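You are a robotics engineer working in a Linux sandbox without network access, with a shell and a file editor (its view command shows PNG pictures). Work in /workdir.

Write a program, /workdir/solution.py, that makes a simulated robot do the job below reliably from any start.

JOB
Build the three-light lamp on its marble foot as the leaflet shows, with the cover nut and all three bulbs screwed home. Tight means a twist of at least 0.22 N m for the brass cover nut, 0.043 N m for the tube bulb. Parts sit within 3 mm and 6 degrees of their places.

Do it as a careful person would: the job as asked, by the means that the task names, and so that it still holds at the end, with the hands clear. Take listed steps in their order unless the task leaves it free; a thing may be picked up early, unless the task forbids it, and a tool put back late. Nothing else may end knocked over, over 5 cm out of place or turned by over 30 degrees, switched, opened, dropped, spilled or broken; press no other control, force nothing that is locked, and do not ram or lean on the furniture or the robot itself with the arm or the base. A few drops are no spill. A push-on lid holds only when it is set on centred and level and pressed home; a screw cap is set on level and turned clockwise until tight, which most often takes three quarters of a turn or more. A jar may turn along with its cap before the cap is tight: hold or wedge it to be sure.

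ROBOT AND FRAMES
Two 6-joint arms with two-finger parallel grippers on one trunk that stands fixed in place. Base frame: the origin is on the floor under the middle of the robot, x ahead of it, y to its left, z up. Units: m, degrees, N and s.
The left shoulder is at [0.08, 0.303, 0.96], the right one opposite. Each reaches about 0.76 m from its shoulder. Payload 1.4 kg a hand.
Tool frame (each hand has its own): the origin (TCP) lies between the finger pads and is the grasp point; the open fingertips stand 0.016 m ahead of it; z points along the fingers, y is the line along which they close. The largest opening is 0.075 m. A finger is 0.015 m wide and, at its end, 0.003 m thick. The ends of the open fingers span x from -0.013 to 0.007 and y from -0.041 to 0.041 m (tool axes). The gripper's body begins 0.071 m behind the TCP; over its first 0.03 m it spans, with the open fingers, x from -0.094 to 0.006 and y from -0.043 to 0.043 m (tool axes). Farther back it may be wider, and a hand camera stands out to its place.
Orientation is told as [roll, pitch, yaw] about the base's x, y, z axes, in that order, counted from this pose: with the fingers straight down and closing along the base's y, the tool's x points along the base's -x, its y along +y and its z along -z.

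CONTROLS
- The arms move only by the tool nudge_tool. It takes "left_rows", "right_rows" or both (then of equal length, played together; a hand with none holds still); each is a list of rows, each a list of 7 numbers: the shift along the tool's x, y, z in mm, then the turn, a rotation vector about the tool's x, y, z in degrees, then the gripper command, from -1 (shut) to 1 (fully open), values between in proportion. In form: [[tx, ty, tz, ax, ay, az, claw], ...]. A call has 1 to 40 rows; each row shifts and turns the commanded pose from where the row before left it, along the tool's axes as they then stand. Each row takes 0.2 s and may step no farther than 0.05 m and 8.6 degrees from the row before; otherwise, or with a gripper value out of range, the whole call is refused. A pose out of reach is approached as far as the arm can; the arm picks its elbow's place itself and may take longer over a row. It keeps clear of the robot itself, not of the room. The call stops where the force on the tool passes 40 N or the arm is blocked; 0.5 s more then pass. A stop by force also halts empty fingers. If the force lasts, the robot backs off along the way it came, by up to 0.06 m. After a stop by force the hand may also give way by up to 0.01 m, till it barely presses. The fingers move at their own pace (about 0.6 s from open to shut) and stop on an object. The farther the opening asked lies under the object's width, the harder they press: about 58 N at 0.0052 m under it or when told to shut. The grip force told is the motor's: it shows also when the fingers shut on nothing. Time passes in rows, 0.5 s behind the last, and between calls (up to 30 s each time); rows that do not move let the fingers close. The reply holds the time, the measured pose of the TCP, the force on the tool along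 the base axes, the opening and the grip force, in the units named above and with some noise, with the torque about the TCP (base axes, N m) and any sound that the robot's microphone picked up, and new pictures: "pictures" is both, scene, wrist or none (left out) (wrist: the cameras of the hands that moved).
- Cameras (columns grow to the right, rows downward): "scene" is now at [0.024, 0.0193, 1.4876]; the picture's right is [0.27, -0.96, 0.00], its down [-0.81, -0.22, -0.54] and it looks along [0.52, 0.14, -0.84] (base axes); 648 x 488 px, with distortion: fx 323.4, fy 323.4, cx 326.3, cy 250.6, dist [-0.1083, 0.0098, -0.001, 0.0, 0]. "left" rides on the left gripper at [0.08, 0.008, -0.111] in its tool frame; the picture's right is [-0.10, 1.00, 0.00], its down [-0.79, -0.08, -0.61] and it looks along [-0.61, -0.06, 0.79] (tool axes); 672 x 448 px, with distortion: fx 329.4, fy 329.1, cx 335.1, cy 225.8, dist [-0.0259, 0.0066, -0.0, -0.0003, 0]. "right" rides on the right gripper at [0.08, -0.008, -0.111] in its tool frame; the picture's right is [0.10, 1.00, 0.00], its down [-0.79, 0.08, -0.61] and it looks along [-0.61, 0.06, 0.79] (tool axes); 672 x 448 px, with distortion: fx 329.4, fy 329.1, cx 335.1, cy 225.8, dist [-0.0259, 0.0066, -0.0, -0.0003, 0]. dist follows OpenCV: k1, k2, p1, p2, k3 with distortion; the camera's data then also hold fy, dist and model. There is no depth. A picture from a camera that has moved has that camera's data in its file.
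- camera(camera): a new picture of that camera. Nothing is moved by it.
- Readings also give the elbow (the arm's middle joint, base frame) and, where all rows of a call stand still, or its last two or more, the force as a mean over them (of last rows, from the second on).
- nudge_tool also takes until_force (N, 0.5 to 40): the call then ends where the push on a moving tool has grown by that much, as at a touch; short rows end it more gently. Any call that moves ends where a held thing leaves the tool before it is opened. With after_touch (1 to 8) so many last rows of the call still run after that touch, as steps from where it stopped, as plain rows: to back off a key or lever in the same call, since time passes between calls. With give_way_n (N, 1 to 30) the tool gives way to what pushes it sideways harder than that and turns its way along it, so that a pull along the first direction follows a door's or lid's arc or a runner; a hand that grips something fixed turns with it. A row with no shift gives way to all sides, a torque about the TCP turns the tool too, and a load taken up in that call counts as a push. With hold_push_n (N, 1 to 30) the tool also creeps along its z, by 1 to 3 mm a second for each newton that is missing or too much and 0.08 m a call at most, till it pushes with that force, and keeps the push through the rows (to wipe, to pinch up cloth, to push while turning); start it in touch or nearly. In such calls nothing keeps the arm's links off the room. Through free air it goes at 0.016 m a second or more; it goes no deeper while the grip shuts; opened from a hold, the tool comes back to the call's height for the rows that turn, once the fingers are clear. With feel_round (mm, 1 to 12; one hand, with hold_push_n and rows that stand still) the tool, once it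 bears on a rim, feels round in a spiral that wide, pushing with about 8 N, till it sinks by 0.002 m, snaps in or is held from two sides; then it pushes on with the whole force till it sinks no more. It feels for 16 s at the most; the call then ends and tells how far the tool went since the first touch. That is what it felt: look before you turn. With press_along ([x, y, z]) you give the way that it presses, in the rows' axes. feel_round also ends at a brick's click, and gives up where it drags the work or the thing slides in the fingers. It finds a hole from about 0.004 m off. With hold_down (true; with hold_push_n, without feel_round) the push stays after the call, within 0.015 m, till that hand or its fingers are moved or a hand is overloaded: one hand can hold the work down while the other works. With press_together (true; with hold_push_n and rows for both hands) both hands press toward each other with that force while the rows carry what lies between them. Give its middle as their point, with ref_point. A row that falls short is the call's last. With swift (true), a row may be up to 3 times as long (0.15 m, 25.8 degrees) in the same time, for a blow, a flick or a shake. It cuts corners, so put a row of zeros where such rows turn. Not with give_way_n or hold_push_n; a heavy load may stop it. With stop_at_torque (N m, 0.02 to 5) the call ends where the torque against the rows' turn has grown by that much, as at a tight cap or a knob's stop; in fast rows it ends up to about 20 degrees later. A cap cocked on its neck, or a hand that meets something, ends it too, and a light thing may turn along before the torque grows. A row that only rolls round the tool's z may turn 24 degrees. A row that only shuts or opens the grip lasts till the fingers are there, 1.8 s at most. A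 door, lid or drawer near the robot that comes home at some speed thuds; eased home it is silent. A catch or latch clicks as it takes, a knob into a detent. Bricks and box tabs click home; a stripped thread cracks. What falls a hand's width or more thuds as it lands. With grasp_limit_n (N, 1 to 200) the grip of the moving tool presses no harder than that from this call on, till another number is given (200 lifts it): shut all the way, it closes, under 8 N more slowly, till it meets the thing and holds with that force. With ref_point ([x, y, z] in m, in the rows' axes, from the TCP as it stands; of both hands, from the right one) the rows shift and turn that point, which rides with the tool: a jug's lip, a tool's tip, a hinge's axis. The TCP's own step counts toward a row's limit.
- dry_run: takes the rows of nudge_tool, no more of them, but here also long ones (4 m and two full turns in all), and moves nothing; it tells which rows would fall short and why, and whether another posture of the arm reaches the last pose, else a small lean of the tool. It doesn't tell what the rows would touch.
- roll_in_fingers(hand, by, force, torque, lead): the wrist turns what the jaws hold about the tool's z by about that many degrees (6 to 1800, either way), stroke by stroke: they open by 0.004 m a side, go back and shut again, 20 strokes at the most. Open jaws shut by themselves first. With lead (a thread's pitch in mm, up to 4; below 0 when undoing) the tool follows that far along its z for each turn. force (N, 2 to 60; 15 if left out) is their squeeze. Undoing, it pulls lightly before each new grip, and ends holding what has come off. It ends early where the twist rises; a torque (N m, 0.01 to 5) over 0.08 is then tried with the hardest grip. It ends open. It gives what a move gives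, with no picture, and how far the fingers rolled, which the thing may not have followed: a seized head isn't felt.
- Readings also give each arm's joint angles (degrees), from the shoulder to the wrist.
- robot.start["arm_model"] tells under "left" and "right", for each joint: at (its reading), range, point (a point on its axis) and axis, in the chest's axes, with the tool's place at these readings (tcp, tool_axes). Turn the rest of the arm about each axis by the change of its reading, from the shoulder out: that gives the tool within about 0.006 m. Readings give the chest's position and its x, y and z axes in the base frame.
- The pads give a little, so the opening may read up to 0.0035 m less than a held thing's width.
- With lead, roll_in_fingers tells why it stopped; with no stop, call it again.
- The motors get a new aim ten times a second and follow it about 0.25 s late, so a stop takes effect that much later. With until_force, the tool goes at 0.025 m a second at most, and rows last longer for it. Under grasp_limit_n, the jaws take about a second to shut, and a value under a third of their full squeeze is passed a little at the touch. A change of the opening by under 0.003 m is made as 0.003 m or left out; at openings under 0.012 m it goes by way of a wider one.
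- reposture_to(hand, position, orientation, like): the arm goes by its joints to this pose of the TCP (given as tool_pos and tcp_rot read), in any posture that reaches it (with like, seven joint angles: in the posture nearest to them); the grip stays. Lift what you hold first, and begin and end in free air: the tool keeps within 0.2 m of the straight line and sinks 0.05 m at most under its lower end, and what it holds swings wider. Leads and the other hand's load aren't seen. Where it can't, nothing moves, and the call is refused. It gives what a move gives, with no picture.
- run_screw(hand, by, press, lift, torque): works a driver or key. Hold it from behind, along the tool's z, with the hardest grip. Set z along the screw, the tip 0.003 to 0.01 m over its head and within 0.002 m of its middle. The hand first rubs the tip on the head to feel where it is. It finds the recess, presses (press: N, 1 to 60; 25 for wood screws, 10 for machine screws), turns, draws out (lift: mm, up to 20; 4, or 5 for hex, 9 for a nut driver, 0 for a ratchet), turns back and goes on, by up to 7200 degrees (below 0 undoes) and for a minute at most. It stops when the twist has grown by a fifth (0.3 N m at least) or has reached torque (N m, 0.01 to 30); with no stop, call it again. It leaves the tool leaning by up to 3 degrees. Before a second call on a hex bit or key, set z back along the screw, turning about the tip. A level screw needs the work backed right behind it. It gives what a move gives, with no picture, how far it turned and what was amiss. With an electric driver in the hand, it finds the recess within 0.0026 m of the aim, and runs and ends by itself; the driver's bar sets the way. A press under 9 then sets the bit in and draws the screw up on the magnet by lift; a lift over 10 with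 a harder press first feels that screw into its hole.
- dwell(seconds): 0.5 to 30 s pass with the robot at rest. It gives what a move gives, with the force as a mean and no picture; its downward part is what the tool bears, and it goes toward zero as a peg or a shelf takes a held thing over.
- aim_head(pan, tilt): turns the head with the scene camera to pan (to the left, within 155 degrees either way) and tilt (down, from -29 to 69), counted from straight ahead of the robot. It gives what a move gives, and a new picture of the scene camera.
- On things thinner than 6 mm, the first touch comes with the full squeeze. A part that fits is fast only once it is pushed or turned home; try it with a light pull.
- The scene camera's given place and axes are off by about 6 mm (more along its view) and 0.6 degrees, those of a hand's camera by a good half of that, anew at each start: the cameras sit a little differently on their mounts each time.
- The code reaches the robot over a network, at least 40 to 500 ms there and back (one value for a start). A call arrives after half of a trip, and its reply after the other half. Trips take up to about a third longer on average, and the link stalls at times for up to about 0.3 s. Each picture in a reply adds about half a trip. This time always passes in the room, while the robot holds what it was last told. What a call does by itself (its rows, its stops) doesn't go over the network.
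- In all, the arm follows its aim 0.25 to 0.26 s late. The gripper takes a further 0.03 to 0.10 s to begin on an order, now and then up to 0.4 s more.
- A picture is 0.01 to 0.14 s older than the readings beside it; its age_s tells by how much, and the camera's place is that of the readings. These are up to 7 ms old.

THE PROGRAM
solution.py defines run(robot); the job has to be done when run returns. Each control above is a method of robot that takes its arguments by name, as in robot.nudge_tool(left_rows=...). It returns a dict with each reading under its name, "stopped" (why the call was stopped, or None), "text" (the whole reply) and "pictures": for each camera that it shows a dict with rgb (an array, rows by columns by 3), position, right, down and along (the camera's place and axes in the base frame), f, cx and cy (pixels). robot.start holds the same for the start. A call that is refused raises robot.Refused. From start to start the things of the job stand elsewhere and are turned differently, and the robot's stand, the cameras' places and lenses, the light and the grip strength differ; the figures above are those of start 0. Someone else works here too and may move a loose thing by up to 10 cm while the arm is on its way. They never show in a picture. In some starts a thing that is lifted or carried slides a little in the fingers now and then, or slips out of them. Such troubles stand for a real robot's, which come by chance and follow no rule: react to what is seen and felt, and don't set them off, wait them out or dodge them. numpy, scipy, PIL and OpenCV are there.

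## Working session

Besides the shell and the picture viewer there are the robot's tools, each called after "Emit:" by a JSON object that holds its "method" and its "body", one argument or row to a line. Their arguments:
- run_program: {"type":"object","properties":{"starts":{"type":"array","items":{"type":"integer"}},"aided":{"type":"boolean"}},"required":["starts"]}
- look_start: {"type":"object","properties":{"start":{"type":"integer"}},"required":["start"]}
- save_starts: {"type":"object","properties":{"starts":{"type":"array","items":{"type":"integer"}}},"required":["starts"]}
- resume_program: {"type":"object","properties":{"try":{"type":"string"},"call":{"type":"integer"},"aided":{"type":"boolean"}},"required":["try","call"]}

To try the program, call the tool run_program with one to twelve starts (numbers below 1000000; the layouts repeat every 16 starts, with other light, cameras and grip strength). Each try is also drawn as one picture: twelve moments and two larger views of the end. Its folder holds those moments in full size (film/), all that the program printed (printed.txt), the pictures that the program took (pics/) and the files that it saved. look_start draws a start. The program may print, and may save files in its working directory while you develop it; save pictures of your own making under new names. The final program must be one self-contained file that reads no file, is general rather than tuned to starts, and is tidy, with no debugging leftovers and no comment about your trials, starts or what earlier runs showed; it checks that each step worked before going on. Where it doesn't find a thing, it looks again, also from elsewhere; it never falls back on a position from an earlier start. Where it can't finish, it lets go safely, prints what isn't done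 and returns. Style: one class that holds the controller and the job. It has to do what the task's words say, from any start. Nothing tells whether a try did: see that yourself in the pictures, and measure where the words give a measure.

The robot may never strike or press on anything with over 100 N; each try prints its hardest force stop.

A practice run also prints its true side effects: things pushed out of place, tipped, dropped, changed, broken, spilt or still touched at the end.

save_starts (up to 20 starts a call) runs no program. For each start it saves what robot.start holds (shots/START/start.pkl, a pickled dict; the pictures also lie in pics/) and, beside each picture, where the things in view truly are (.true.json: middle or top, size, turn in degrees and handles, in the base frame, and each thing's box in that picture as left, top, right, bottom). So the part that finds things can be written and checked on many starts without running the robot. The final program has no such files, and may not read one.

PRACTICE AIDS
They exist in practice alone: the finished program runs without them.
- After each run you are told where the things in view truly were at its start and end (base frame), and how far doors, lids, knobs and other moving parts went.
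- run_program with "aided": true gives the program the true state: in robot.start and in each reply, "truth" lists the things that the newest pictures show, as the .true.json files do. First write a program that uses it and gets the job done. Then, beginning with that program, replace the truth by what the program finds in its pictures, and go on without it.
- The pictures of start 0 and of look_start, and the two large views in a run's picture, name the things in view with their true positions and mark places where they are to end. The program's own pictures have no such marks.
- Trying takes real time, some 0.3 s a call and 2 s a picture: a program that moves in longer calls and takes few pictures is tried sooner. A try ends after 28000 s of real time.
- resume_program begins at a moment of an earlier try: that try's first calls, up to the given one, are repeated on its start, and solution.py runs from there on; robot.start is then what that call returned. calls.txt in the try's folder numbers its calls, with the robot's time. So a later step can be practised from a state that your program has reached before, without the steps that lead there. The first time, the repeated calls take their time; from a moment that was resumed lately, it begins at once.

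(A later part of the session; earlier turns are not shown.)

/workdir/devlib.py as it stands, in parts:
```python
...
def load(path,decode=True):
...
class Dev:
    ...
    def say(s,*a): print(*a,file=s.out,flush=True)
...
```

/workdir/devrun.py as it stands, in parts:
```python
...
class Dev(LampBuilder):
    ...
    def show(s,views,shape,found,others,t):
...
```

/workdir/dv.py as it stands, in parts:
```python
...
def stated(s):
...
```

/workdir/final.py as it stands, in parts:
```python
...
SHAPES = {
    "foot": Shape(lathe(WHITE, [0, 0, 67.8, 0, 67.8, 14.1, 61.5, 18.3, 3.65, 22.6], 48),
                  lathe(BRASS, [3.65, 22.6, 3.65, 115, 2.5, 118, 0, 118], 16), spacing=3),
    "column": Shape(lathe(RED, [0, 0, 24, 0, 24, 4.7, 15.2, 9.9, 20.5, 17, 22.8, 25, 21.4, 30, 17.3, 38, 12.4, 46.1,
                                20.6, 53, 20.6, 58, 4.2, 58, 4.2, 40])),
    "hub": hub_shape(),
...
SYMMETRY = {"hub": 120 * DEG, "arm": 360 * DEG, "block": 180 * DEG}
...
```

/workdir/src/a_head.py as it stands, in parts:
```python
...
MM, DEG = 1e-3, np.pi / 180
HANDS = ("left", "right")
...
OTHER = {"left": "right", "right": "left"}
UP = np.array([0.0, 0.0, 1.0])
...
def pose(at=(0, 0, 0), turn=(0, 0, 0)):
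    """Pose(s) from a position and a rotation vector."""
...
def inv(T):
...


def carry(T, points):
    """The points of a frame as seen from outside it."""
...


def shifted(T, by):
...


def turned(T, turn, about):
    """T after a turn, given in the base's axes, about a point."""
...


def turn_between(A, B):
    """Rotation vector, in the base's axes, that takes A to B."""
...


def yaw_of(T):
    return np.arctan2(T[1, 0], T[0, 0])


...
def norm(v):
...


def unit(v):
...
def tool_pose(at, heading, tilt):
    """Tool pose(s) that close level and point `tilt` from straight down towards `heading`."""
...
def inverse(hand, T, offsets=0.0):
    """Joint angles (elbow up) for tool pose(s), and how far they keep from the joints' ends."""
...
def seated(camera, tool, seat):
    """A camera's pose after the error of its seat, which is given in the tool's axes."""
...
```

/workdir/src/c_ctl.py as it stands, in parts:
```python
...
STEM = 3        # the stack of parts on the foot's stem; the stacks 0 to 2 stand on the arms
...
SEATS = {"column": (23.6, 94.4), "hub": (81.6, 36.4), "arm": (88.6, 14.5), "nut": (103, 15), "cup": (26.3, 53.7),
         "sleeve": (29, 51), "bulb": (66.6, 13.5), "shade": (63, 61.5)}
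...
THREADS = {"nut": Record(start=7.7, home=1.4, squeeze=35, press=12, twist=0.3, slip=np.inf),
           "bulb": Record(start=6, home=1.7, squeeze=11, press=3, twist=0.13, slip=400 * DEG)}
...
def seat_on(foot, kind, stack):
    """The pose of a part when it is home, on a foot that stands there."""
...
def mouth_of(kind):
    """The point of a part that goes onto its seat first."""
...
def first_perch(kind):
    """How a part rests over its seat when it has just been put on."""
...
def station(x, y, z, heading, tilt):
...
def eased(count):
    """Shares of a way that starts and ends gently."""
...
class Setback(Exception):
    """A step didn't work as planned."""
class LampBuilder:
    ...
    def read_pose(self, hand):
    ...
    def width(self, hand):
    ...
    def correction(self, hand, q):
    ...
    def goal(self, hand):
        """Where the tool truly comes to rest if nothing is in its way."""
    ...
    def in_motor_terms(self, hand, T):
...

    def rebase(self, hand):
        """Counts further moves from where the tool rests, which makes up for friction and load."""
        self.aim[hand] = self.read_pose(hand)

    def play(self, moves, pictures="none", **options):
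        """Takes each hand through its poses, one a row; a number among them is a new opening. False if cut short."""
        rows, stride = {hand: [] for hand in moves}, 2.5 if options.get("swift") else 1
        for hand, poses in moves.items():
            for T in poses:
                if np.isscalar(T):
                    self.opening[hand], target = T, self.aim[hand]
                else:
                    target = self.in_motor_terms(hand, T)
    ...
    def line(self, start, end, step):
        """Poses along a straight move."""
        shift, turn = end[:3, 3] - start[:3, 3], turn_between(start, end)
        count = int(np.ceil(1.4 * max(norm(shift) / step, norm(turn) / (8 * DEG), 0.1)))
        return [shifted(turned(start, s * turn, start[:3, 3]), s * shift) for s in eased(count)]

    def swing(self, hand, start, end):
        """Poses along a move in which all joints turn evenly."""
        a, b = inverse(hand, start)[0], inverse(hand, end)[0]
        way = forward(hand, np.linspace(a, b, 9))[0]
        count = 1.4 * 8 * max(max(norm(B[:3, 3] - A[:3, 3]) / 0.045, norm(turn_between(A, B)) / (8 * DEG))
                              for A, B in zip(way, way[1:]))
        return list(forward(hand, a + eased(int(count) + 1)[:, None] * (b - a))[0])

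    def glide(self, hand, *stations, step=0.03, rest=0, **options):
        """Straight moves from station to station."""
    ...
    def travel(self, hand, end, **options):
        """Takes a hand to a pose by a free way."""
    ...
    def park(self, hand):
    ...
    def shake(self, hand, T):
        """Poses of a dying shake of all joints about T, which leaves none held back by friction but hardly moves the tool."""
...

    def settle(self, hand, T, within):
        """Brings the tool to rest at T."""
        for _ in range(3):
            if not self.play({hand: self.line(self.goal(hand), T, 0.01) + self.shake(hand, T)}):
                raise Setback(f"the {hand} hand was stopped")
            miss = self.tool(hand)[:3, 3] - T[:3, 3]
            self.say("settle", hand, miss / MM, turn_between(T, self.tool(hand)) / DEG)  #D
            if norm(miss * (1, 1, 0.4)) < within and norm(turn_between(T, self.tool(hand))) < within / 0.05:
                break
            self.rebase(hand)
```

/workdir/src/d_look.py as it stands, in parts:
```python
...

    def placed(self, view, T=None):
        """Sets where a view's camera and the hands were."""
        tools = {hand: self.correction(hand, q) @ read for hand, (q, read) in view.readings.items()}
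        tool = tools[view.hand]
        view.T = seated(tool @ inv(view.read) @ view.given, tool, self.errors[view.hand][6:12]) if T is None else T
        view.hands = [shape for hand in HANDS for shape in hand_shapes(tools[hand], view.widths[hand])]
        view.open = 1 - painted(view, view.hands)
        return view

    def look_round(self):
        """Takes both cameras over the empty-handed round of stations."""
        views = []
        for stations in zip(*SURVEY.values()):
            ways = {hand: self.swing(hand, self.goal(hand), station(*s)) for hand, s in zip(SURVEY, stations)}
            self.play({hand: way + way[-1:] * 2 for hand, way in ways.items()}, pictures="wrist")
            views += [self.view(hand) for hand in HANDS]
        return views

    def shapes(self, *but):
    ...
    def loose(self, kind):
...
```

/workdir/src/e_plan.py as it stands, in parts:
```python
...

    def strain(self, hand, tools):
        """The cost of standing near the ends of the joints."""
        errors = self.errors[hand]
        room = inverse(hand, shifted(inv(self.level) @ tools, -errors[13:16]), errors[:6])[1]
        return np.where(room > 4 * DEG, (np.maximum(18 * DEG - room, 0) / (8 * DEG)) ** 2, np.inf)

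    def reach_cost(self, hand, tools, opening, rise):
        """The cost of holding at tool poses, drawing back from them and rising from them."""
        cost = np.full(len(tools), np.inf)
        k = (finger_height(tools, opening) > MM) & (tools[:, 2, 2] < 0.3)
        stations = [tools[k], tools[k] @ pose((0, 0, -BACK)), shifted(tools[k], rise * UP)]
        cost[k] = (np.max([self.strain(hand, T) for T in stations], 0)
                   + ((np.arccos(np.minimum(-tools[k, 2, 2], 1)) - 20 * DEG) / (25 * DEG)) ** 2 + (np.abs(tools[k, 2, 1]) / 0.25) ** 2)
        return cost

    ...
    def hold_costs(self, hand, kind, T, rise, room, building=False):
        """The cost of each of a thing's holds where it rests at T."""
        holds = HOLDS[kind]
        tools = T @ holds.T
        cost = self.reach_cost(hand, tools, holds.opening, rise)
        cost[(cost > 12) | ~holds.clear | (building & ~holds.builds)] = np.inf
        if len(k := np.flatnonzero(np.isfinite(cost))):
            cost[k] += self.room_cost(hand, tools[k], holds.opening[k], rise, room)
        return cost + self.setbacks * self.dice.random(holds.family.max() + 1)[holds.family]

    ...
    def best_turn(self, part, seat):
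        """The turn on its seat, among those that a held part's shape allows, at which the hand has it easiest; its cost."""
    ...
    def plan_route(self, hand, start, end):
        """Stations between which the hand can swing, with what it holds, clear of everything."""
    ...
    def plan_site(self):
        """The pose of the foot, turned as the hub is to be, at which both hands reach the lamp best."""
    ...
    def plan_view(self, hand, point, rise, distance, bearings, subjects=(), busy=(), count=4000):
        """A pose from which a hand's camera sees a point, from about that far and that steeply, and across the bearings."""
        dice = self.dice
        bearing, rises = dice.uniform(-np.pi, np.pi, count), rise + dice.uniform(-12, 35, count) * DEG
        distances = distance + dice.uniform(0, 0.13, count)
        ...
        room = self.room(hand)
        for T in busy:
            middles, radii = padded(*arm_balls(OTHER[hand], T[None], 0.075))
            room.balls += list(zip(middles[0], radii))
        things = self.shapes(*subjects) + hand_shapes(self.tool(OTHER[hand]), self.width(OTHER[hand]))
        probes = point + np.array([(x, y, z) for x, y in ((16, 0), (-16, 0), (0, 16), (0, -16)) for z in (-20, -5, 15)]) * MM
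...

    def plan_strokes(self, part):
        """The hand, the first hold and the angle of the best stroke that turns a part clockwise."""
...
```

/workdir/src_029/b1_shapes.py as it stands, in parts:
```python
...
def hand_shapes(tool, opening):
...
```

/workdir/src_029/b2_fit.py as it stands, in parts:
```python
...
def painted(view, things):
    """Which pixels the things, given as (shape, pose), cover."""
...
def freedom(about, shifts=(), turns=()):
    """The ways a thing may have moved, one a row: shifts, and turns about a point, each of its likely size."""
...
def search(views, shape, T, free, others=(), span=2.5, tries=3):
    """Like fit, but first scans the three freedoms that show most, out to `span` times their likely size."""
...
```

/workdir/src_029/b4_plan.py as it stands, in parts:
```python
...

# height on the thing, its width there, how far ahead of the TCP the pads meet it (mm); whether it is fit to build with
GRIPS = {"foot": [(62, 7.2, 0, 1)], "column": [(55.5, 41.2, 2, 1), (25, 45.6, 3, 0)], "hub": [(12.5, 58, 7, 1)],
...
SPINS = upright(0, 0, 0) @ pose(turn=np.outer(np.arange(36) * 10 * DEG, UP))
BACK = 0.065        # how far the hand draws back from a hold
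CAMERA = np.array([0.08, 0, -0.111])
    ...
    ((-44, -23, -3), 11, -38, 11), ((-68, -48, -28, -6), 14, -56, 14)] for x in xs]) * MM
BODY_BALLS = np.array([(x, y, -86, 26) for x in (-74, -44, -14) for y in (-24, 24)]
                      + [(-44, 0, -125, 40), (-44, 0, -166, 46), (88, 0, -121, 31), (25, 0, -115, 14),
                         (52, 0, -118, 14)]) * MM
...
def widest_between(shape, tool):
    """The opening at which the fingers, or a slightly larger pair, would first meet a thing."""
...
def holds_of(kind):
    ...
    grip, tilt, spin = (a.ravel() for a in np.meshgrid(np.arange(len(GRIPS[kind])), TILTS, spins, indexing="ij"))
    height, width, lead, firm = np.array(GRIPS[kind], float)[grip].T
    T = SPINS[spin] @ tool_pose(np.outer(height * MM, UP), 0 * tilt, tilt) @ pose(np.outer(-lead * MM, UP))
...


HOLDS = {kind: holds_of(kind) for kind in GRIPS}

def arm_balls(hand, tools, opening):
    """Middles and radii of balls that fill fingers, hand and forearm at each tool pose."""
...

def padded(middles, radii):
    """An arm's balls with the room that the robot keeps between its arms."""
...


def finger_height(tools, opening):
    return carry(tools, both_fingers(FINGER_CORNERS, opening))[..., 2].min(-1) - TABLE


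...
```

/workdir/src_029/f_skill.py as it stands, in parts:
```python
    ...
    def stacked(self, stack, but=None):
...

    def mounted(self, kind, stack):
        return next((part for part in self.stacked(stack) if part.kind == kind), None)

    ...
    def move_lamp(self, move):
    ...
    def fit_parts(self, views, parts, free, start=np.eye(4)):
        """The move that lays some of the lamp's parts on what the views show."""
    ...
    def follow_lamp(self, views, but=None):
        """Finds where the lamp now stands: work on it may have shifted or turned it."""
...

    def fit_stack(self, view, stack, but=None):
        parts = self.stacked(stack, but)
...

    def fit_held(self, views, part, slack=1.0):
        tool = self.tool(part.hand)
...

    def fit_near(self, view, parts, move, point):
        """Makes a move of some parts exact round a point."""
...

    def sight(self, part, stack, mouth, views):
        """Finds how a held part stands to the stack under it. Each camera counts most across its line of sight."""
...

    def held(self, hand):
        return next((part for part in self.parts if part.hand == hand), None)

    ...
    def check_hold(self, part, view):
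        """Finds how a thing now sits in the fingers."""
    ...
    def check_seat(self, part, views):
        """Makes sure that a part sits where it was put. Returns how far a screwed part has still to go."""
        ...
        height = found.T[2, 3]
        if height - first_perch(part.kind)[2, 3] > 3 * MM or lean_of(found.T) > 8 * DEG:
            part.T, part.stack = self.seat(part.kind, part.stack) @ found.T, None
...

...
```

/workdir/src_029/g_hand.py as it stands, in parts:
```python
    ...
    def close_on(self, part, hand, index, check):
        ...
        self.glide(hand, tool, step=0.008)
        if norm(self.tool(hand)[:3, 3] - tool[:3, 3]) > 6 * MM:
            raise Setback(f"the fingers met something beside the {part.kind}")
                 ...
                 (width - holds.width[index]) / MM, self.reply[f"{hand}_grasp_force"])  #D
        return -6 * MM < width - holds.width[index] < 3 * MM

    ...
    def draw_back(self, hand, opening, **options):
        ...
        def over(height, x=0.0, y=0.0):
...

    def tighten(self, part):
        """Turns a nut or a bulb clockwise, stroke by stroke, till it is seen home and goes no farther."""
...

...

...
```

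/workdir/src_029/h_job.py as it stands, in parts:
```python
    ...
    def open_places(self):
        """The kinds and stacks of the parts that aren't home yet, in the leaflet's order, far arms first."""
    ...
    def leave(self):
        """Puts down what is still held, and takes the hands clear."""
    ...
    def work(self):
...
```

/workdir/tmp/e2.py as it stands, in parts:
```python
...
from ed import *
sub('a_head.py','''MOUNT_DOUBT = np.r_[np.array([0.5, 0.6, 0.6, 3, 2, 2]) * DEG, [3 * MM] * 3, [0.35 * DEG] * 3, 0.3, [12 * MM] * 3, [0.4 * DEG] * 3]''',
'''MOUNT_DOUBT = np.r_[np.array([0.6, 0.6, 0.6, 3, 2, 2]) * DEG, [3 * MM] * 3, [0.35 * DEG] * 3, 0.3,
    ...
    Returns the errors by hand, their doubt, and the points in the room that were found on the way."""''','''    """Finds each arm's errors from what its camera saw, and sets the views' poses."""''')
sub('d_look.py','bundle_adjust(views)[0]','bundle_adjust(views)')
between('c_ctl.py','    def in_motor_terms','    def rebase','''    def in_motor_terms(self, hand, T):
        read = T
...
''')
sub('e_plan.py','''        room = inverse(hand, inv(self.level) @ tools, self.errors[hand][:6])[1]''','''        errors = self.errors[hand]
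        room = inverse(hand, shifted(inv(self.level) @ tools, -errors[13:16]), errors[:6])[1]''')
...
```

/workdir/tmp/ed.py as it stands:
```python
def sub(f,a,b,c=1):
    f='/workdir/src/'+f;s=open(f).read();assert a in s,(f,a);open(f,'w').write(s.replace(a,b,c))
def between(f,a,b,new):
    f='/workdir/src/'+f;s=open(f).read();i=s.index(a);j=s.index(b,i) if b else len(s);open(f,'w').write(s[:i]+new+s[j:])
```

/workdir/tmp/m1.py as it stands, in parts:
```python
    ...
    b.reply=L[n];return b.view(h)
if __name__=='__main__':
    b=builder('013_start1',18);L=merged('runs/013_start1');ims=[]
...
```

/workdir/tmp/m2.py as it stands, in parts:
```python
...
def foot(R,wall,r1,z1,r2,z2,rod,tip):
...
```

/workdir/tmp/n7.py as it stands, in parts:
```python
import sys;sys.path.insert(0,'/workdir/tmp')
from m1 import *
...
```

```bash
cd /workdir; cat > tmp/e3.py <<'E'
import sys;sys.path.insert(0,'/workdir/tmp')
from ed import *
# strain
between('e_plan.py','    def strain','    def reach_cost','''    def strain(self, hand, tools):
        """The cost of standing near the ends of the joints, or with a stretched elbow."""
        errors = self.errors[hand]
        q, room = inverse(hand, shifted(inv(self.level) @ tools, -errors[13:16]), errors[:6])
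        cost = (np.maximum(18 * DEG - room, 0) / (8 * DEG)) ** 2 + (np.maximum(62 * DEG - q[..., 2], 0) / (15 * DEG)) ** 2
        return np.where(room > 4 * DEG, cost, np.inf)

''')
# body
sub('b4_plan.py','[(x, y, -86, 26) for x in (-74, -44, -14) for y in (-24, 24)]','[(x, y, -86, 23) for x in (-80, -56, -32, -8) for y in (-29, 0, 29)]')
between('b4_plan.py','def padded','def finger_height','''def padded(middles, radii, more=0.0):
    """An arm's balls with the room that the robot keeps between its arms."""
    return middles, radii + np.where(radii > 0.02, 14 * MM, MM) + more


''')
between('e_plan.py','        for T in busy:','        things = self.shapes(*subjects)','''        for T in busy:
            middles, radii = padded(*arm_balls(OTHER[hand], T[None], 0.075), 0.025)
            room.balls += list(zip(middles[0], radii))
''')
# end-to-end hold of bulbs
between('b4_plan.py','# height on the thing','SQUEEZE','''# height on the thing, its width there, how far ahead of the TCP the pads meet it (mm), and what the grip is for
BUILD, CARRY, ENDWISE = range(3)
GRIPS = {"foot": [(62, 7.2, 0, BUILD)], "column": [(55.5, 41.2, 2, BUILD), (25, 45.6, 3, CARRY)], "hub": [(12.5, 58, 7, BUILD)],
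         "arm": [(62, 19.3, 0, BUILD), (13, 28.8, 6, CARRY)], "nut": [(26, 27.9, 3, BUILD)], "cup": [(10.6, 51, 9, BUILD)],
         "sleeve": [(38.5, 37.9, 3, BUILD), (14, 26.9, 5, CARRY)], "shade": [(62, 63.5, 9, BUILD)],
         "bulb": [(42, 24, 3, BUILD), (34, 24, 7, CARRY), (23, 24, 7, CARRY), (4.5, 13, 7, CARRY), (28.85, 57.7, 7, ENDWISE)]}
''')
between('b4_plan.py','    height, width, lead, firm','HOLDS = {','''    height, width, lead, use = np.array(GRIPS[kind], float)[grip].T
    T = (SPINS[spin] @ tool_pose(np.outer(height * MM, UP), 0 * tilt, tilt)
         @ pose(np.outer(-lead * MM, UP), np.outer(use == ENDWISE, 90 * DEG * UP)))
    _, first, family = np.unique(np.c_[grip, tilt, spin % {"arm": 36, "hub": 12}.get(kind, 1)], axis=0,
                                 return_index=True, return_inverse=True)
    skin = cKDTree(SHAPES[kind].skin)
    clear = np.array([widest_between(SHAPES[kind], T[k]) < (width[k] + 3.5) * MM
                      and (skin.query(carry(T[k], BODY_BALLS[:, :3]))[0] > BODY_BALLS[:, 3]).all() for k in first])[family]
    clear &= (use != ENDWISE) | (np.abs(np.cos(tilt)) < 0.1)
    return Record(T=T, width=width * MM, tilt=tilt, family=family, clear=clear, opening=np.minimum(width + 20, 75) * MM,
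                  builds=(use == BUILD) & (tilt >= 0) & (tilt < 46 * DEG), doubt=3.0 * (use == ENDWISE),
                  passes=clear & (height < 25) & (np.abs(tilt + np.pi / 2) < 0.3))


''')
sub('e_plan.py','cost = self.reach_cost(hand, tools, holds.opening, rise)\n','cost = self.reach_cost(hand, tools, holds.opening, rise) + holds.doubt\n')
# settle
between('c_ctl.py','    def rebase','    def play','''    def rebase(self, hand, share=1.0):
        """Counts further moves from where the tool rests, or from part way there, which makes up for friction and load."""
        self.aim[hand] = between(self.aim[hand], self.read_pose(hand), share)

''')
sub('a_head.py','def yaw_of(T)','''def between(A, B, share):
    """The pose that lies a share of the way from A to B."""
    return shifted(turned(A, share * turn_between(A, B), A[:3, 3]), share * (B - A)[:3, 3])


def yaw_of(T)''')
between('c_ctl.py','        shift, turn = end[:3, 3] - start','    def swing','''        rows = max(norm((end - start)[:3, 3]) / step, norm(turn_between(start, end)) / (8 * DEG), 0.1)
        return [between(start, end, share) for share in eased(int(np.ceil(1.4 * rows)))]

''')
between('c_ctl.py','    def settle',None,'''    def settle(self, hand, T):
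        """Brings the tool to rest at T. A small miss is half chance, so only half of it is made up for."""
        for _ in range(4):
            if not self.play({hand: self.line(self.goal(hand), T, 0.01) + self.shake(hand, T)}):
                raise Setback(f"the {hand} hand was stopped")
            miss = self.tool(hand)[:3, 3] - T[:3, 3]
            self.say("settle", hand, miss / MM, turn_between(T, self.tool(hand)) / DEG)  #D
            miss = max(norm(miss * (1, 1, 0.4)), 0.08 * norm(turn_between(T, self.tool(hand))))
            self.rebase(hand, np.interp(miss, (2 * MM, 8 * MM), (0.5, 1)))
            if miss < 1.6 * MM:
                break
''')
import re
s=open('/workdir/src/g_hand.py').read();s=re.sub(r'(self\.settle\(.*), [\d.]+ \* MM\)',r'\1)',s);open('/workdir/src/g_hand.py','w').write(s)
sub('g_hand.py','tool[:3, 3]) > 6 * MM:','tool[:3, 3]) > 7.5 * MM:')
sub('g_hand.py','holds.width[index] < 3 * MM','holds.width[index] < 4.5 * MM')
# views
between('d_look.py','    def placed','    def look_round','''    def placed(self, view, T=None):
        """Sets where a view's camera and the hands were."""
        tools = {hand: self.correction(hand, q) @ read for hand, (q, read) in view.readings.items()}
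        tool = tools[view.hand]
        view.T = seated(tool @ inv(view.read) @ view.given, tool, self.errors[view.hand][6:12])
        if T is not None:
            tools[view.hand], view.T = T @ inv(view.T) @ tool, T
        view.hands = [shape for hand in HANDS for shape in hand_shapes(tools[hand], view.widths[hand])]
        view.open = 1 - painted(view, view.hands)
        return view

''')
between('f_skill.py','    def fit_stack','    def fit_held','''    def fit_stack(self, view, stack, but=None, shifts=np.diag([2, 2, 1.2]) * MM):
        parts = self.stacked(stack, but)
        keyed = any(part.kind in SYMMETRY for part in parts)
        return self.fit_parts([view], parts, freedom(self.seat("foot", stack)[:3, 3], shifts, np.diag([0.6, 0.6, 1.5 * keyed]) * DEG))

''')
between('f_skill.py','    def sight','    def held','''    def look_across(self, part):
        """The empty hand's view of a held part, set so that it shows the part where the holding hand has it."""
        view, shape = self.look(OTHER[part.hand]), SHAPES[part.kind]
        middle = carry(part.T, shape.middle)
        across = linalg.null_space([middle - view.T[:3, 3]]).T
        found = search([view], shape, part.T, freedom(middle, 3 * MM * across, 0.7 * DEG * np.eye(3)), self.shapes(part))
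        self.show([view], shape, found, self.shapes(part), "across")  #D
        return self.placed(view, shifted(view.T, middle - carry(found.T, shape.middle))) if found.share > 0.35 else view

    def sight(self, part, stack, view, doubt):
        """Places the lamp by how a view shows it under a held part, which tells little along the line of sight.

        Takes and returns the covariance of the lamp's place."""
        mouth, shifts = mouth_of(part.kind), np.linalg.cholesky(doubt + MM ** 2 * np.eye(3)).T
        below, held = self.fit_stack(view, stack, shifts=shifts), self.fit_held([view], part)
        if min(below.share, held.share) < 0.35 or min(below.length, held.length) < 100:
            return doubt
        point, at = carry(part.T, mouth), carry(held.T, mouth)
        stand = self.fit_near(view, self.stacked(stack), below.T, at - 0.01 * UP)
        seen = carry(inv(stand) @ self.fit_near(view, [part], held.T @ inv(part.T), at + 0.005 * UP) @ part.T, mouth)
        free = np.vstack([below.free, held.free])
        free = np.vstack([free[:, :3] + np.cross(free[:, 3:], point), 7 * MM * unit(point - view.T[:3, 3]), 0.2 * MM * np.eye(3)])
        gain = doubt @ np.linalg.inv(doubt + free.T @ free)
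        self.move_lamp(pose(gain @ (point - seen)))
        self.say("sight", view.hand, (point - seen) / MM, gain @ (point - seen) / MM, np.sqrt(np.linalg.eigvalsh((doubt - gain @ doubt)[:2, :2])) / MM)  #D
        return doubt - gain @ doubt

''')
sub('f_skill.py','first_perch(part.kind)[2, 3] > 3 * MM or','first_perch(part.kind)[2, 3] > 4.5 * MM or')
between('g_hand.py','    def mount','    def tighten','''    def over(self, part, seat, height, aside=(0, 0)):
        """The tool's pose that has a held part so high over a seat, which is given from the foot."""
        return self.site @ seat @ pose((*aside, height)) @ part.hold

    def miss(self, part, seat):
        """Where a held part's mouth is, from where it is when seated."""
        mouth = mouth_of(part.kind)
        return carry(inv(self.site @ seat) @ part.T, mouth) - mouth

    def watch(self, part, stack, seat, across):
        """Takes the empty hand to where its camera sees a held part over its seat, across a direction."""
        helper, entry = OTHER[part.hand], SEATS[part.kind][1] * MM
        busy = [self.over(part, seat, height) @ pose((0, 0, -back)) for height, back in ((entry, 0), (0, 0), (0, BACK))]
        plan = self.plan_view(helper, carry(self.site @ seat, mouth_of(part.kind) + entry * UP), 22 * DEG, 0.19,
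                              [np.arctan2(across[1], across[0])], [part, *self.stacked(stack)], busy)
        if np.isfinite(plan.cost):
            self.opening[helper] = 0.075
            with suppress(Setback):
                self.travel(helper, plan.T)

    def line_up(self, part, stack, seat):
        """Brings a held part's mouth just over the top of a stack, by views from two sides."""
        hand, entry = part.hand, SEATS[part.kind][1] * MM
        doubt, sure = np.diag([3.5 * MM, 3.5 * MM, 2.5 * MM]) ** 2, False
        across = carry(part.T, mouth_of(part.kind)) - carry(self.tool(hand), CAMERA)
        self.settle(hand, self.over(part, seat, entry + 0.01))
        for look in range(4):
            if not sure:
                self.watch(part, stack, seat, across)
            self.check_hold(part, view := self.look(hand))
            views = [view, self.look_across(part)]
            if not look:
                self.follow_lamp(views)
            for view in views:
                doubt = self.sight(part, stack, view, doubt)
            spreads, ways = np.linalg.eigh(doubt[:2, :2])
            sure, across = spreads[1] < (0.8 * MM) ** 2, ways[:, 1]
            self.say("miss", self.miss(part, seat) / MM, sure)  #D
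            near = norm(self.miss(part, seat)[:2]) < 5 * MM
            if sure or not near:
                self.settle(hand, self.over(part, seat, entry + (4 if sure else 10) * MM))
                doubt = doubt + (0.3 * MM) ** 2 * np.eye(3)
            if sure and near:
                return

    def lower(self, part, seat, rim, depth, step):
        """Lowers a held part past a rim, feeling round on it if need be. True if a picture shows it that far down."""
        hand, turns = part.hand, np.arange(24) * 55 * DEG
        spiral = np.linspace(1.5, 4.5, 24)[:, None] * MM * np.c_[np.cos(turns), np.sin(turns)]
        for feel in (False, True):
            poses, top = [self.goal(hand)], self.miss(part, seat)[2]
            if feel:
                poses += [self.over(part, seat, top + MM)] + [self.over(part, seat, top - 3.5 * MM, at) for at in spiral]
                poses += [self.over(part, seat, top - 4 * MM)]
            poses += self.line(poses[-1], self.over(part, seat, depth - 9 * MM), step)
            self.play({hand: poses[1:]}, pictures="wrist")
            self.check_hold(part, self.view(hand))
            self.say("felt" if feel else "lowered", (self.miss(part, seat) - depth * UP) / MM, self.reply[f"{hand}_force"])  #D
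            if self.miss(part, seat)[2] < depth:
                return True
        return False

    def make_way(self, hand, T):
        """Takes the other hand off, if the robot would hold this one back from T for it."""
        step = inv(self.aim[hand]) @ self.in_motor_terms(hand, T)
        row = [*step[:3, 3] / MM, *turn_between(np.eye(4), step) / DEG, 1]
        if "other arm" in self.robot.dry_run(**{f"{hand}_rows": [[float(value) for value in row]]})["text"]:
            self.say("make way")  #D
            self.park(OTHER[hand])

    def mount(self, part, stack):
        """Lowers a held part onto its seat, and lets go once it is seen there."""
        hand, kind = part.hand, part.kind
        entry, stop = SEATS[kind][1] * MM, first_perch(kind)[2, 3] * (kind in THREADS)
        for attempt in range(3):
            turn, cost = self.best_turn(part, self.seat(kind, stack))
            if not np.isfinite(cost):
                raise Setback(f"the {kind} can't be brought to its seat as it is held")
            if not attempt:
                seat = seat_on(np.eye(4), kind, stack) @ turn
                self.travel(hand, self.over(part, seat, entry + 0.025))
            self.line_up(part, STEM if kind == "arm" else stack, seat)
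            self.make_way(hand, self.over(part, seat, stop - 0.02))
            if self.lower(part, seat, entry, entry - 4 * MM, 3 * MM) and self.lower(part, seat, entry, stop + 4 * MM, 7 * MM):
                break
            self.look(OTHER[hand])  #D
            self.glide(hand, self.over(part, seat, entry + 0.012), step=0.008)
        else:
            raise Setback(f"the {kind} doesn't go on")
        part.stack, part.tight, part.perch = stack, kind not in THREADS, first_perch(kind)
        part.hand, part.T = None, self.seat(kind, stack) @ part.perch
        self.draw_back(hand, HOLDS[kind].opening[part.hold_index], pictures="wrist")
        self.check_seat(part, [self.view(hand), self.look(OTHER[hand])])

''')
sub('g_hand.py','def lower(self, part, seat, rim, depth, step)','def lower(self, part, seat, depth, press, step)')
sub('g_hand.py','"""Lowers a held part past a rim, feeling round on it if need be. True if a picture shows it that far down."""','"""Lowers a held part, feeling round if it stops early. True if a picture shows it under that depth."""')
sub('g_hand.py','depth - 9 * MM), step)','depth - press), step)')
sub('g_hand.py','self.lower(part, seat, entry, entry - 4 * MM, 3 * MM) and self.lower(part, seat, entry, stop + 4 * MM, 7 * MM)','self.lower(part, seat, entry - 4 * MM, 6 * MM, 3 * MM) and self.lower(part, seat, stop + 4 * MM, 9 * MM, 7 * MM)')
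E
python tmp/e3.py; python build.py; cat devlib.py | head -40
```

```text
2008 lines, longest 138
import numpy as np, cv2, pickle, time
from scipy.spatial.transform import Rotation as Rot
R0=np.diag([-1.,1,-1])
def rpy2R(r): return Rot.from_euler('xyz',r,degrees=True).as_matrix()@R0
def R2rpy(R): return Rot.from_matrix(R@R0).as_euler('xyz',degrees=True)
class Rec:
    """wraps robot, logs all calls"""
    def __init__(s,robot,name='log.pkl'):
        s._r=robot; s.start=robot.start; s.Refused=robot.Refused; s._f=open(name,'wb'); s._n=0; s._put('start',{},robot.start)
    def _put(s,name,kw,r):
        r2=dict(r)
        if 'pictures' in r2 and r2['pictures']:
            r2['pictures']={c:{k:(v if k!='rgb' else cv2.imencode('.png',v)[1]) for k,v in p.items()} for c,p in r['pictures'].items()}
        pickle.dump(dict(n=s._n,name=name,kw=kw,r=r2,wall=time.time()),s._f); s._f.flush()
    def __getattr__(s,name):
        f=getattr(s._r,name)
        def g(**kw):
            r=f(**kw); s._n+=1; s._put(name,kw,r); return r
        return g
def load(path,decode=True):
    out=[]
    with open(path,'rb') as f:
        while True:
            try: e=pickle.load(f)
            except Exception: break
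            if decode and isinstance(e,dict) and 'r' in e:
                for p in (e['r'].get('pictures') or {}).values(): p['rgb']=cv2.imdecode(p['rgb'],1)
            out.append(e)
    return out
class Dev:
    def __init__(s,robot):
        s.robot=Rec(robot); s.last=robot.start; s.claw={'left':1,'right':1}
        s.cmd={h:s.pose(h) for h in ('left','right')}; s.out=open('dev.txt','w')
    def say(s,*a): print(*a,file=s.out,flush=True)
    def pose(s,h): return np.array(s.last[h+'_tool_pos']),rpy2R(s.last[h+'_tcp_rot'])
    def rows(s,h,p,R,frm,step=0.03,astep=7):
        p0,Ra=frm
        rv=Rot.from_matrix(Ra.T@R).as_rotvec()
        n=int(max(1,np.ceil(np.linalg.norm(p-p0)/step),np.ceil(np.degrees(np.linalg.norm(rv))/astep)))
        rows=[];Rc=Ra
```

```bash
cd /workdir; python - <<'E'
import sys;sys.path.insert(0,'/workdir/tmp')
from ed import *
sub('g_hand.py','sure, across = spreads[1] < (0.8 * MM) ** 2, ways[:, 1]','sure, across = spreads[1] < (0.8 * MM) ** 2 or look > 1, ways[:, 1]')
E
tail -3 tmp/d1.py; export OMP_NUM_THREADS=1 OPENBLAS_NUM_THREADS=1; (python tmp/d1.py 0 1 2 3 4 5 6 7 > tmp/o1.txt 2>&1 &  python tmp/d1.py 8 9 10 11 12 13 14 15 > tmp/o2.txt 2>&1; wait); grep -hv found tmp/o1.txt tmp/o2.txt | cut -c1-160; python tmp/n3.py | cut -c1-60
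```

```text
    ims.append(tag(topview(b),s))
    for g in b.parts:
        if g.kind in('bulb','block'): v=best_views(V,SHAPES[g.kind],g.T,1,b.shapes(g))[0];cr.append(draw(v,[(SHAPES[g.kind],g.T)],225,f'{s} {g.share:.2f}',b.shapes(g)))
0 t 10.8 {} level [ 0.03 -0.54  0.  ] 12836 
1 t 11.9 {} level [ 0.1  -0.45  0.  ] 15901 
2 t 10.9 {} level [ 0.04 -0.79  0.  ] 10805 
3 t 11.8 {} level [-0.12 -0.45  0.  ] 14583 
4 t 11.2 {} level [ 0.28 -0.37  0.  ] 13891 
5 t 11.8 {} level [ 0.27 -0.78  0.  ] 13501 
6 t 14.2 {} level [-0.08 -1.02  0.  ] 10294 
7 t 12.9 {} level [ 0.33 -0.68  0.  ] 15174 
8 t 11.4 {} level [-0.06 -0.46  0.  ] 9810 
9 t 11.8 {} level [ 0.32 -0.46  0.  ] 11710 
10 t 11.4 {} level [ 0.1 -0.5  0. ] 12632 
11 t 13.3 {} level [ 0.36 -0.78  0.  ] 13286 
12 t 11.1 {} level [ 0.15 -0.66  0.  ] 12590 
13 t 14.4 {} level [ 0.09 -0.62  0.  ] 12236 
14 t 12.4 {} level [-0.11 -0.69  0.  ] 13662 
15 t 11.2 {} level [ 0.07 -0.74  0.  ] 11802 
0 13 yaw -0.01 scale 0.9991 shift -4.3 1.1 res 2.0 J1 0.1613
1 13 yaw -0.17 scale 1.0021 shift -1.4 0.3 res 1.5 J1 -0.012
2 13 yaw -0.13 scale 0.9997 shift -3.1 1.6 res 1.3 J1 0.3284
3 13 yaw 0.22 scale 1.0030 shift -6.1 -0.1 res 1.3 J1 -0.108
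4 13 yaw 0.02 scale 1.0017 shift -3.4 -0.0 res 1.4 J1 -0.565
5 13 yaw 0.01 scale 1.0005 shift -5.2 -0.0 res 2.5 J1 -0.199
6 13 yaw 0.17 scale 1.0001 shift -2.4 -1.6 res 1.5 J1 -0.023
7 13 yaw -0.30 scale 1.0003 shift -2.5 0.5 res 1.2 J1 0.1627
8 13 yaw -0.22 scale 1.0015 shift -1.8 2.2 res 2.7 J1 0.5364
9 13 yaw -0.25 scale 1.0021 shift -2.8 0.1 res 2.6 J1 -0.441
10 13 yaw -0.16 scale 0.9992 shift -0.7 -0.7 res 1.8 J1 0.33
11 13 yaw -0.28 scale 0.9996 shift -3.0 -1.6 res 1.8 J1 -0.4
12 13 yaw -0.09 scale 0.9993 shift -4.8 0.3 res 0.9 J1 0.192
13 13 yaw -0.03 scale 1.0026 shift -1.1 0.9 res 1.4 J1 0.280
14 13 yaw -0.04 scale 1.0003 shift -2.6 0.3 res 0.7 J1 0.349
15 13 yaw -0.03 scale 1.0017 shift -5.1 0.3 res 1.1 J1 0.159
```

```bash
cd /workdir; cat > tmp/sim.py <<'E'
"""planning-only run of the whole job"""
import sys;sys.path.insert(0,'/workdir')
from dv import *
class Sim(LampBuilder):
    def say(s,*a):
        if a[0]=='leg': s.log.append(f'{a[1]}:{a[2][0]}{a[3][0].upper()}{a[4]:.0f}')
        if a[0]=='SETBACK': s.log.append(f'<<{a[1]}>>')
        if a[0]=='site': s.log.append('site %.2f %.2f %d'%(*a[1],a[2]))
        if a[0]=='view' and a[2]>9: s.log.append(f'(view {a[2]:.0f})')
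        if a[0]=='strokes': s.log.append(f'[{a[1][0].upper()}{a[4]}]')
    def tool(s,h): return s.at[h]
    goal=tool
    def width(s,h): return s.held(h).width if s.held(h) else s.opening[h]
    def put(s,h,T):
        s.at[h]=T
        if p:=s.held(h): p.T=T@inv(p.hold)
    def travel(s,h,T,**o): s.plan_route(h,s.at[h],T);s.put(h,T)
    def close(s,p,h,i):
        H=HOLDS[p.kind];s.opening[h]=H.opening[i];s.travel(h,p.T@H.T[i]@pose((0,0,-BACK)));s.at[h]=p.T@H.T[i]
        p.hand,p.hold,p.hold_index,p.width=h,H.T[i]@pose(s.dice.normal(0,1.2*MM,3)*(1,0,1),s.dice.normal(0,.9*DEG,3)),i,H.width[i]
    def take(s,p,h,i):
        s.park(OTHER[h]);s.close(p,h,i);s.put(h,shifted(s.at[h],BACK*UP))
    def back(s,h): s.at[h]=s.at[h]@pose((0,0,-BACK))
    def set_down(s,p,T):
        h=p.hand;s.travel(h,shifted(T,.04*UP)@p.hold);s.put(h,T@p.hold);p.hand=None;s.back(h)
    def hand_over(s,p,leg):
        g=p.hand;s.travel(g,leg.T@p.hold);s.close(p,OTHER[g],leg.next_hold);s.back(g);s.park(g)
    def mount(s,p,stack):
        h,kind=p.hand,p.kind;entry=SEATS[kind][1]*MM;turn,cost=s.best_turn(p,s.seat(kind,stack))
        if not np.isfinite(cost): raise Setback(f"{kind} can't be brought")
        seat=seat_on(np.eye(4),kind,stack)@turn;s.travel(h,s.over(p,seat,entry+.025));s.put(h,s.over(p,seat,entry+.01));was=s.at[OTHER[h]]
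        s.watch(p,STEM if kind=='arm' else stack,seat,carry(p.T,mouth_of(kind))-carry(s.at[h],CAMERA))
        if was is s.at[OTHER[h]]: s.log.append('(no view)')
        if kind=='arm':
            was=s.at[OTHER[h]];s.watch(p,STEM,seat,carry(p.T,mouth_of(kind))-carry(was,CAMERA))
            if was is s.at[OTHER[h]]: s.log.append('(no view 2)')
        s.put(h,s.over(p,seat,0));p.stack,p.tight,p.perch=stack,kind not in THREADS,np.eye(4);p.hand,p.T=None,s.seat(kind,stack);s.back(h)
    def tighten(s,p):
        h,hold,sw=s.plan_strokes(p);s.park(OTHER[h]);s.opening[h]=GRIPS[p.kind][0][1]*MM+.018;s.travel(h,p.T@hold@pose((0,0,-BACK)));p.tight=True
    def recover(s): pass
import io,contextlib
def sim(n,seed=0):
    b=stated(n);b.__class__=Sim;b.robot=Replay;b.log=[];b.dice=np.random.default_rng(seed);b.at={h:station(*SURVEY[h][-1]) for h in HANDS};t=time.time()
    b.site=b.plan_site()
    with contextlib.redirect_stdout(io.StringIO()): b.work();b.leave()
    print(n,'LEFT',len(b.open_places()),round(time.time()-t),' '.join(b.log),flush=True);return b
if __name__=='__main__':
    for n in sys.argv[1:]: sim(int(n))
E
export OMP_NUM_THREADS=1 OPENBLAS_NUM_THREADS=1; (python tmp/sim.py 0 1 2 3 4 5 6 7 > tmp/o1.txt 2>&1 &  python tmp/sim.py 8 9 10 11 12 13 14 15 > tmp/o2.txt 2>&1; wait); cat tmp/o1.txt tmp/o2.txt
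```

```text
0 LEFT 4 32 site 0.32 -0.02 30 nut:tL5 foot:tL0 column:dR0 hub:dL0 arm:dL0 (view inf) (no view 2) arm:dR0 arm:dR2 (view inf) (no view 2) nut:dL0 [R16] cup:dL0 cup:dL0 cup:dL0 sleeve:dL0 sleeve:dL0 sleeve:dL0 bulb:aL11 bulb:dR0 [L12] bulb:tR10 bulb:aR7 bulb:dL0 [R15] <<no way to move the bulb>> <<no way to move the bulb>> <<no way to move the bulb>> <<no way to move the bulb>> <<no way to move the bulb>> <<no way to move the bulb>> <<no way to move the bulb>> <<no way to move the bulb>>
1 LEFT 0 35 site 0.38 0.04 0 cup:tL6 column:dR0 hub:dR0 arm:dR1 arm:dR0 (view inf) (no view) (view inf) (no view 2) arm:dR0 nut:dL0 [L14] cup:dL0 cup:dL0 cup:dL3 sleeve:dL0 sleeve:dL0 sleeve:dL3 bulb:aR6 bulb:dL0 [L10] bulb:aR6 bulb:dL0 [L12] bulb:tR12 bulb:aR7 bulb:dL0 [R12] shade:dL1 shade:dL0 shade:dL0
2 LEFT 5 29 site 0.36 0.02 20 nut:tR5 column:tL5 hub:tL5 <<no way to move the bulb>> foot:tL1 column:dL0 hub:dL0 arm:dL0 arm:dR0 (view inf) (no view 2) arm:dR1 nut:dR0 [L16] cup:dL0 cup:dL0 cup:dL1 sleeve:dL0 sleeve:dL0 sleeve:dL0 bulb:aR7 bulb:dL0 [L10] <<no way to move the bulb>> <<no way to move the bulb>> <<no way to move the bulb>> <<no way to move the bulb>> <<no way to move the bulb>> <<no way to move the bulb>> <<no way to move the bulb>> <<no way to move the bulb>>
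3 LEFT 4 35 site 0.32 -0.02 20 <<no way to move the bulb>> arm:tR5 foot:tL0 column:dR0 hub:dR0 arm:dR0 arm:dR0 arm:dR0 (view inf) (no view 2) nut:dR0 [L16] cup:dL0 cup:dL0 cup:dR4 sleeve:dL0 sleeve:dL0 sleeve:dL0 bulb:tR9 bulb:aR7 bulb:dL0 [L12] bulb:tR9 bulb:tR9 bulb:aR8 bulb:dL0 [R13] <<no way to move the bulb>> <<no way to move the bulb>> <<no way to move the bulb>> <<no way to move the bulb>> <<no way to move the bulb>> <<no way to move the bulb>> <<no way to move the bulb>> <<no way to move the bulb>>
4 LEFT 0 40 site 0.32 -0.02 30 arm:tL5 foot:tL0 column:dR0 hub:dR0 arm:dL0 arm:dR0 arm:dR0 (view 10) nut:dR0 [L16] cup:dL0 cup:dL0 cup:dL0 sleeve:dL0 sleeve:dL0 sleeve:dL0 bulb:aR5 bulb:dL0 [L12] bulb:aR6 bulb:dL0 [R13] bulb:aR7 bulb:dL0 [L14] shade:dL0 shade:dL1 shade:dL0
5 LEFT 0 39 site 0.35 0.00 30 bulb:tL13 arm:tL5 arm:tR5 bulb:tR13 foot:tL0 column:dL0 hub:dR0 arm:dL0 arm:dR0 arm:dR0 nut:dR0 [L16] cup:dL0 cup:dL0 cup:dL0 sleeve:dL0 sleeve:dL0 sleeve:dL0 bulb:aR7 bulb:dL0 [L11] bulb:aL6 bulb:dR0 [L14] bulb:tR9 bulb:aR6 bulb:dL0 [R13] shade:dL0 shade:dL0 shade:dL1
6 LEFT 4 24 site 0.36 0.01 10 <<no way to move the bulb>> arm:tL5 foot:tL0 column:dR0 hub:dL0 arm:dL0 arm:dR0 (view inf) (no view 2) arm:dR0 nut:dR0 [L15] cup:dL0 cup:dL0 cup:dL0 sleeve:dL0 sleeve:dL0 sleeve:dL2 bulb:dR1 [L11] bulb:aR11 bulb:dL0 [L12] <<no way to move the bulb>> <<no way to move the bulb>> <<no way to move the bulb>> <<no way to move the bulb>> <<no way to move the bulb>> <<no way to move the bulb>> <<no way to move the bulb>> <<no way to move the bulb>>
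7 LEFT 0 36 site 0.32 0.02 100 column:tR5 arm:tL5 bulb:tR11 foot:tL0 column:dR0 hub:dR0 arm:dR0 arm:dR0 (view inf) (no view) (view inf) (no view 2) arm:dL1 (view inf) (no view) nut:dR0 [R16] cup:dL0 cup:dL0 cup:dL0 (no view) sleeve:dL0 sleeve:dL0 sleeve:dL2 (no view) bulb:aR6 bulb:dL0 [R12] bulb:aR6 bulb:dL0 [L13] bulb:aR10 bulb:dL0 [R13] shade:dL1 shade:dL0 shade:dL0
8 LEFT 0 32 site 0.41 0.04 10 nut:tL5 foot:tL0 column:dR0 hub:dL0 arm:dR1 arm:dR0 arm:dR0 (view inf) (no view) (view inf) (no view 2) nut:dL0 [L13] cup:dL0 cup:dL0 cup:dL2 sleeve:dL1 sleeve:dL0 sleeve:dL0 bulb:aR6 bulb:dL0 [L9] bulb:aR8 bulb:dL0 [R12] bulb:aR8 bulb:dL0 [L12] shade:dL2 shade:dL1 shade:dL1
9 LEFT 0 35 site 0.36 -0.04 10 nut:tL5 bulb:tR10 foot:tL0 column:dL0 hub:dR0 arm:dR0 arm:dR0 (view inf) (no view 2) arm:dR0 nut:dL0 [R16] cup:dL0 cup:dL0 cup:dL0 sleeve:dR0 sleeve:dL0 sleeve:dL0 bulb:aR6 bulb:dL0 [R11] bulb:aR6 bulb:dL0 [R13] bulb:aR7 bulb:dL0 [R15] shade:dL2 shade:dL0 shade:dL1
10 LEFT 0 43 site 0.32 0.06 0 sleeve:tL5 foot:tL0 column:dR0 hub:dL0 arm:dR0 arm:dR0 (view inf) (no view) (view inf) (no view 2) arm:dR0 nut:dR0 [L16] cup:dL0 cup:dL0 cup:dL0 sleeve:dL0 sleeve:dL0 sleeve:dL0 (no view) bulb:aR5 bulb:dL0 [L11] bulb:aR7 bulb:dL0 [L13] bulb:tR9 bulb:aR6 bulb:dL0 [R13] shade:dL0 shade:dL0 shade:dL0
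11 LEFT 4 40 site 0.36 0.00 100 cup:tL5 sleeve:tR4 <<no way to move the bulb>> foot:tR1 column:dR0 hub:dR0 arm:dR0 arm:dR0 (view inf) (no view) (view inf) (no view 2) arm:tR5 arm:dR0 nut:dR0 [R15] cup:dL0 cup:dL0 cup:dL0 (no view) sleeve:dR0 sleeve:dL0 sleeve:dL0 bulb:tR9 bulb:tR9 bulb:aR7 bulb:dL0 [R11] bulb:aR14 bulb:dL0 [L13] <<no way to move the bulb>> <<no way to move the bulb>> <<no way to move the bulb>> <<no way to move the bulb>> <<no way to move the bulb>> <<no way to move the bulb>> <<no way to move the bulb>> <<no way to move the bulb>>
12 LEFT 0 33 site 0.36 -0.01 0 cup:tR5 foot:tL0 column:dR0 hub:dR0 arm:dR0 arm:dR0 (view inf) (no view 2) arm:dR2 nut:dR0 [R16] cup:dR0 cup:dL0 cup:dL0 sleeve:dL0 sleeve:dL0 sleeve:dL0 bulb:aR6 bulb:dL0 [R10] bulb:aR6 bulb:dL0 [L13] bulb:tR10 bulb:aR6 bulb:dL0 [R14] shade:dL1 shade:dL0 shade:dL1
13 LEFT 0 38 site 0.36 0.04 110 foot:tL0 column:dR0 hub:dR0 arm:dR0 arm:dR0 (view inf) (no view) (view inf) (no view 2) arm:dR0 nut:dR0 [L16] cup:dL0 cup:dL0 cup:dR0 sleeve:dL0 sleeve:dL0 sleeve:dL0 bulb:aR6 bulb:dL0 [L11] bulb:tR10 bulb:aR6 bulb:dL0 [L12] bulb:tR13 bulb:aR6 bulb:dL0 [R12] shade:dL1 shade:dL0 shade:dL0
14 LEFT 0 49 site 0.32 0.00 0 arm:tL5 foot:tL0 column:dR0 hub:dR0 arm:dR0 arm:dL0 arm:dR0 nut:dR0 [R16] cup:dL0 cup:dL0 cup:dL4 sleeve:dL0 <<no free way for the right hand>> sleeve:dL1 <<no free way for the right hand>> sleeve:dL1 sleeve:dL0 sleeve:dL0 bulb:aR6 bulb:dL0 [R10] bulb:tR9 bulb:aR6 bulb:dL0 [L13] bulb:tR10 bulb:aR7 bulb:dL0 [R13] shade:dL1 shade:dL0 shade:dL0 (no view)
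15 LEFT 0 32 site 0.36 -0.01 0 cup:tR5 foot:tL0 column:dR1 hub:dR0 arm:dR0 arm:dR0 (view inf) (no view) (view inf) (no view 2) arm:dR0 nut:dL0 [R16] cup:dR0 cup:dL0 cup:dL0 sleeve:dL0 sleeve:dL0 sleeve:dL0 bulb:aR7 bulb:dL0 [R11] bulb:aR6 bulb:dL0 [L14] bulb:aR8 bulb:dL0 [R14] shade:dL1 shade:dL0 shade:dL1
```

```bash
cd /workdir; cat > tmp/n8.py <<'E'
import sys;sys.path.insert(0,'/workdir/tmp')
from m1 import *
H=HOLDS['bulb'];print([(round(g[0]),int(H.clear[i*len(TILTS)*36:(i+1)*len(TILTS)*36].sum())) for i,g in enumerate(GRIPS['bulb'])])
none=Record(tree=cKDTree(np.array([[9,9,9.]])),balls=[])
for s in range(16):
  b=stated(s)
  for p in b.loose('bulb'):
    room=b.room(but=[q for q in b.parts if q.kind not in('block','shade','bulb') or q is p]);out=[];best=np.inf
    for h in HANDS:
        c=b.hold_costs(h,'bulb',p.T,BACK,room);best=min(best,c.min())
        tools=p.T@H.T;r=b.reach_cost(h,tools,H.opening,BACK);k=np.isfinite(r)&H.clear
        out.append(f'{h[0]} {c.min():.1f} n{np.isfinite(c).sum()} reach {k.sum()} min {r[k].min(initial=99):.1f} endw {(k&(H.doubt>0)).sum()}')
    if best>2.9: print(s,(p.T[:3,3]*1000).round(),p.T[:3,2],*out,'clutter %.0f'%(1000*cKDTree(b.clutter).query(carry(p.T,SHAPES['bulb'].skin))[0].min()),'block %.0f'%(1000*cKDTree(carry(b.loose('block')[0].T,SHAPES['block'].skin)).query(carry(p.T,SHAPES['bulb'].skin))[0].min()))
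E
python tmp/n8.py
```

```text
[(42, 828), (34, 828), (23, 828), (4, 108), (29, 72)]
0 [ 537. -257.  750.] [-0.87 -0.49  0.  ] l inf n0 reach 2 min 6.1 endw 2 r inf n0 reach 11 min 0.2 endw 8 clutter 17 block 11
1 [ 177. -254.  752.] [ 0.58 -0.81  0.  ] l inf n0 reach 4 min 1.0 endw 0 r inf n0 reach 26 min 0.0 endw 6 clutter 294 block 236
2 [ 563. -259.  750.] [-0.83 -0.56  0.  ] l inf n0 reach 1 min 14.3 endw 1 r inf n0 reach 11 min 0.2 endw 7 clutter 15 block 12
3 [571.  12. 750.] [-0.93 -0.36  0.  ] l inf n0 reach 6 min 4.8 endw 1 r inf n0 reach 2 min 4.9 endw 0 clutter 15 block 217
6 [569.  46. 751.] [-0.2  -0.98  0.  ] l inf n0 reach 3 min 2.6 endw 3 r inf n0 reach 12 min 2.6 endw 4 clutter 48 block 58
6 [ 496. -308.  750.] [0.97 0.26 0.  ] l inf n0 reach 0 min 99.0 endw 0 r 3.2 n8 reach 10 min 0.0 endw 9 clutter 78 block 57
7 [ 216. -390.  751.] [-0.13  0.99  0.  ] l inf n0 reach 8 min 2.6 endw 0 r 3.2 n5 reach 28 min 0.0 endw 7 clutter 217 block 233
11 [ 532. -336.  752.] [-0.11  0.99  0.  ] l inf n0 reach 0 min 99.0 endw 0 r 5.2 n3 reach 34 min 0.0 endw 8 clutter 64 block 8
11 [555. -90. 751.] [0.6 0.8 0. ] l inf n0 reach 2 min 4.0 endw 2 r 4.3 n3 reach 5 min 1.2 endw 5 clutter 30 block 197
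13 [543. -21. 751.] [ 0.16 -0.99  0.  ] l inf n0 reach 4 min 2.6 endw 4 r 3.1 n6 reach 10 min 1.9 endw 3 clutter 68 block 157
```

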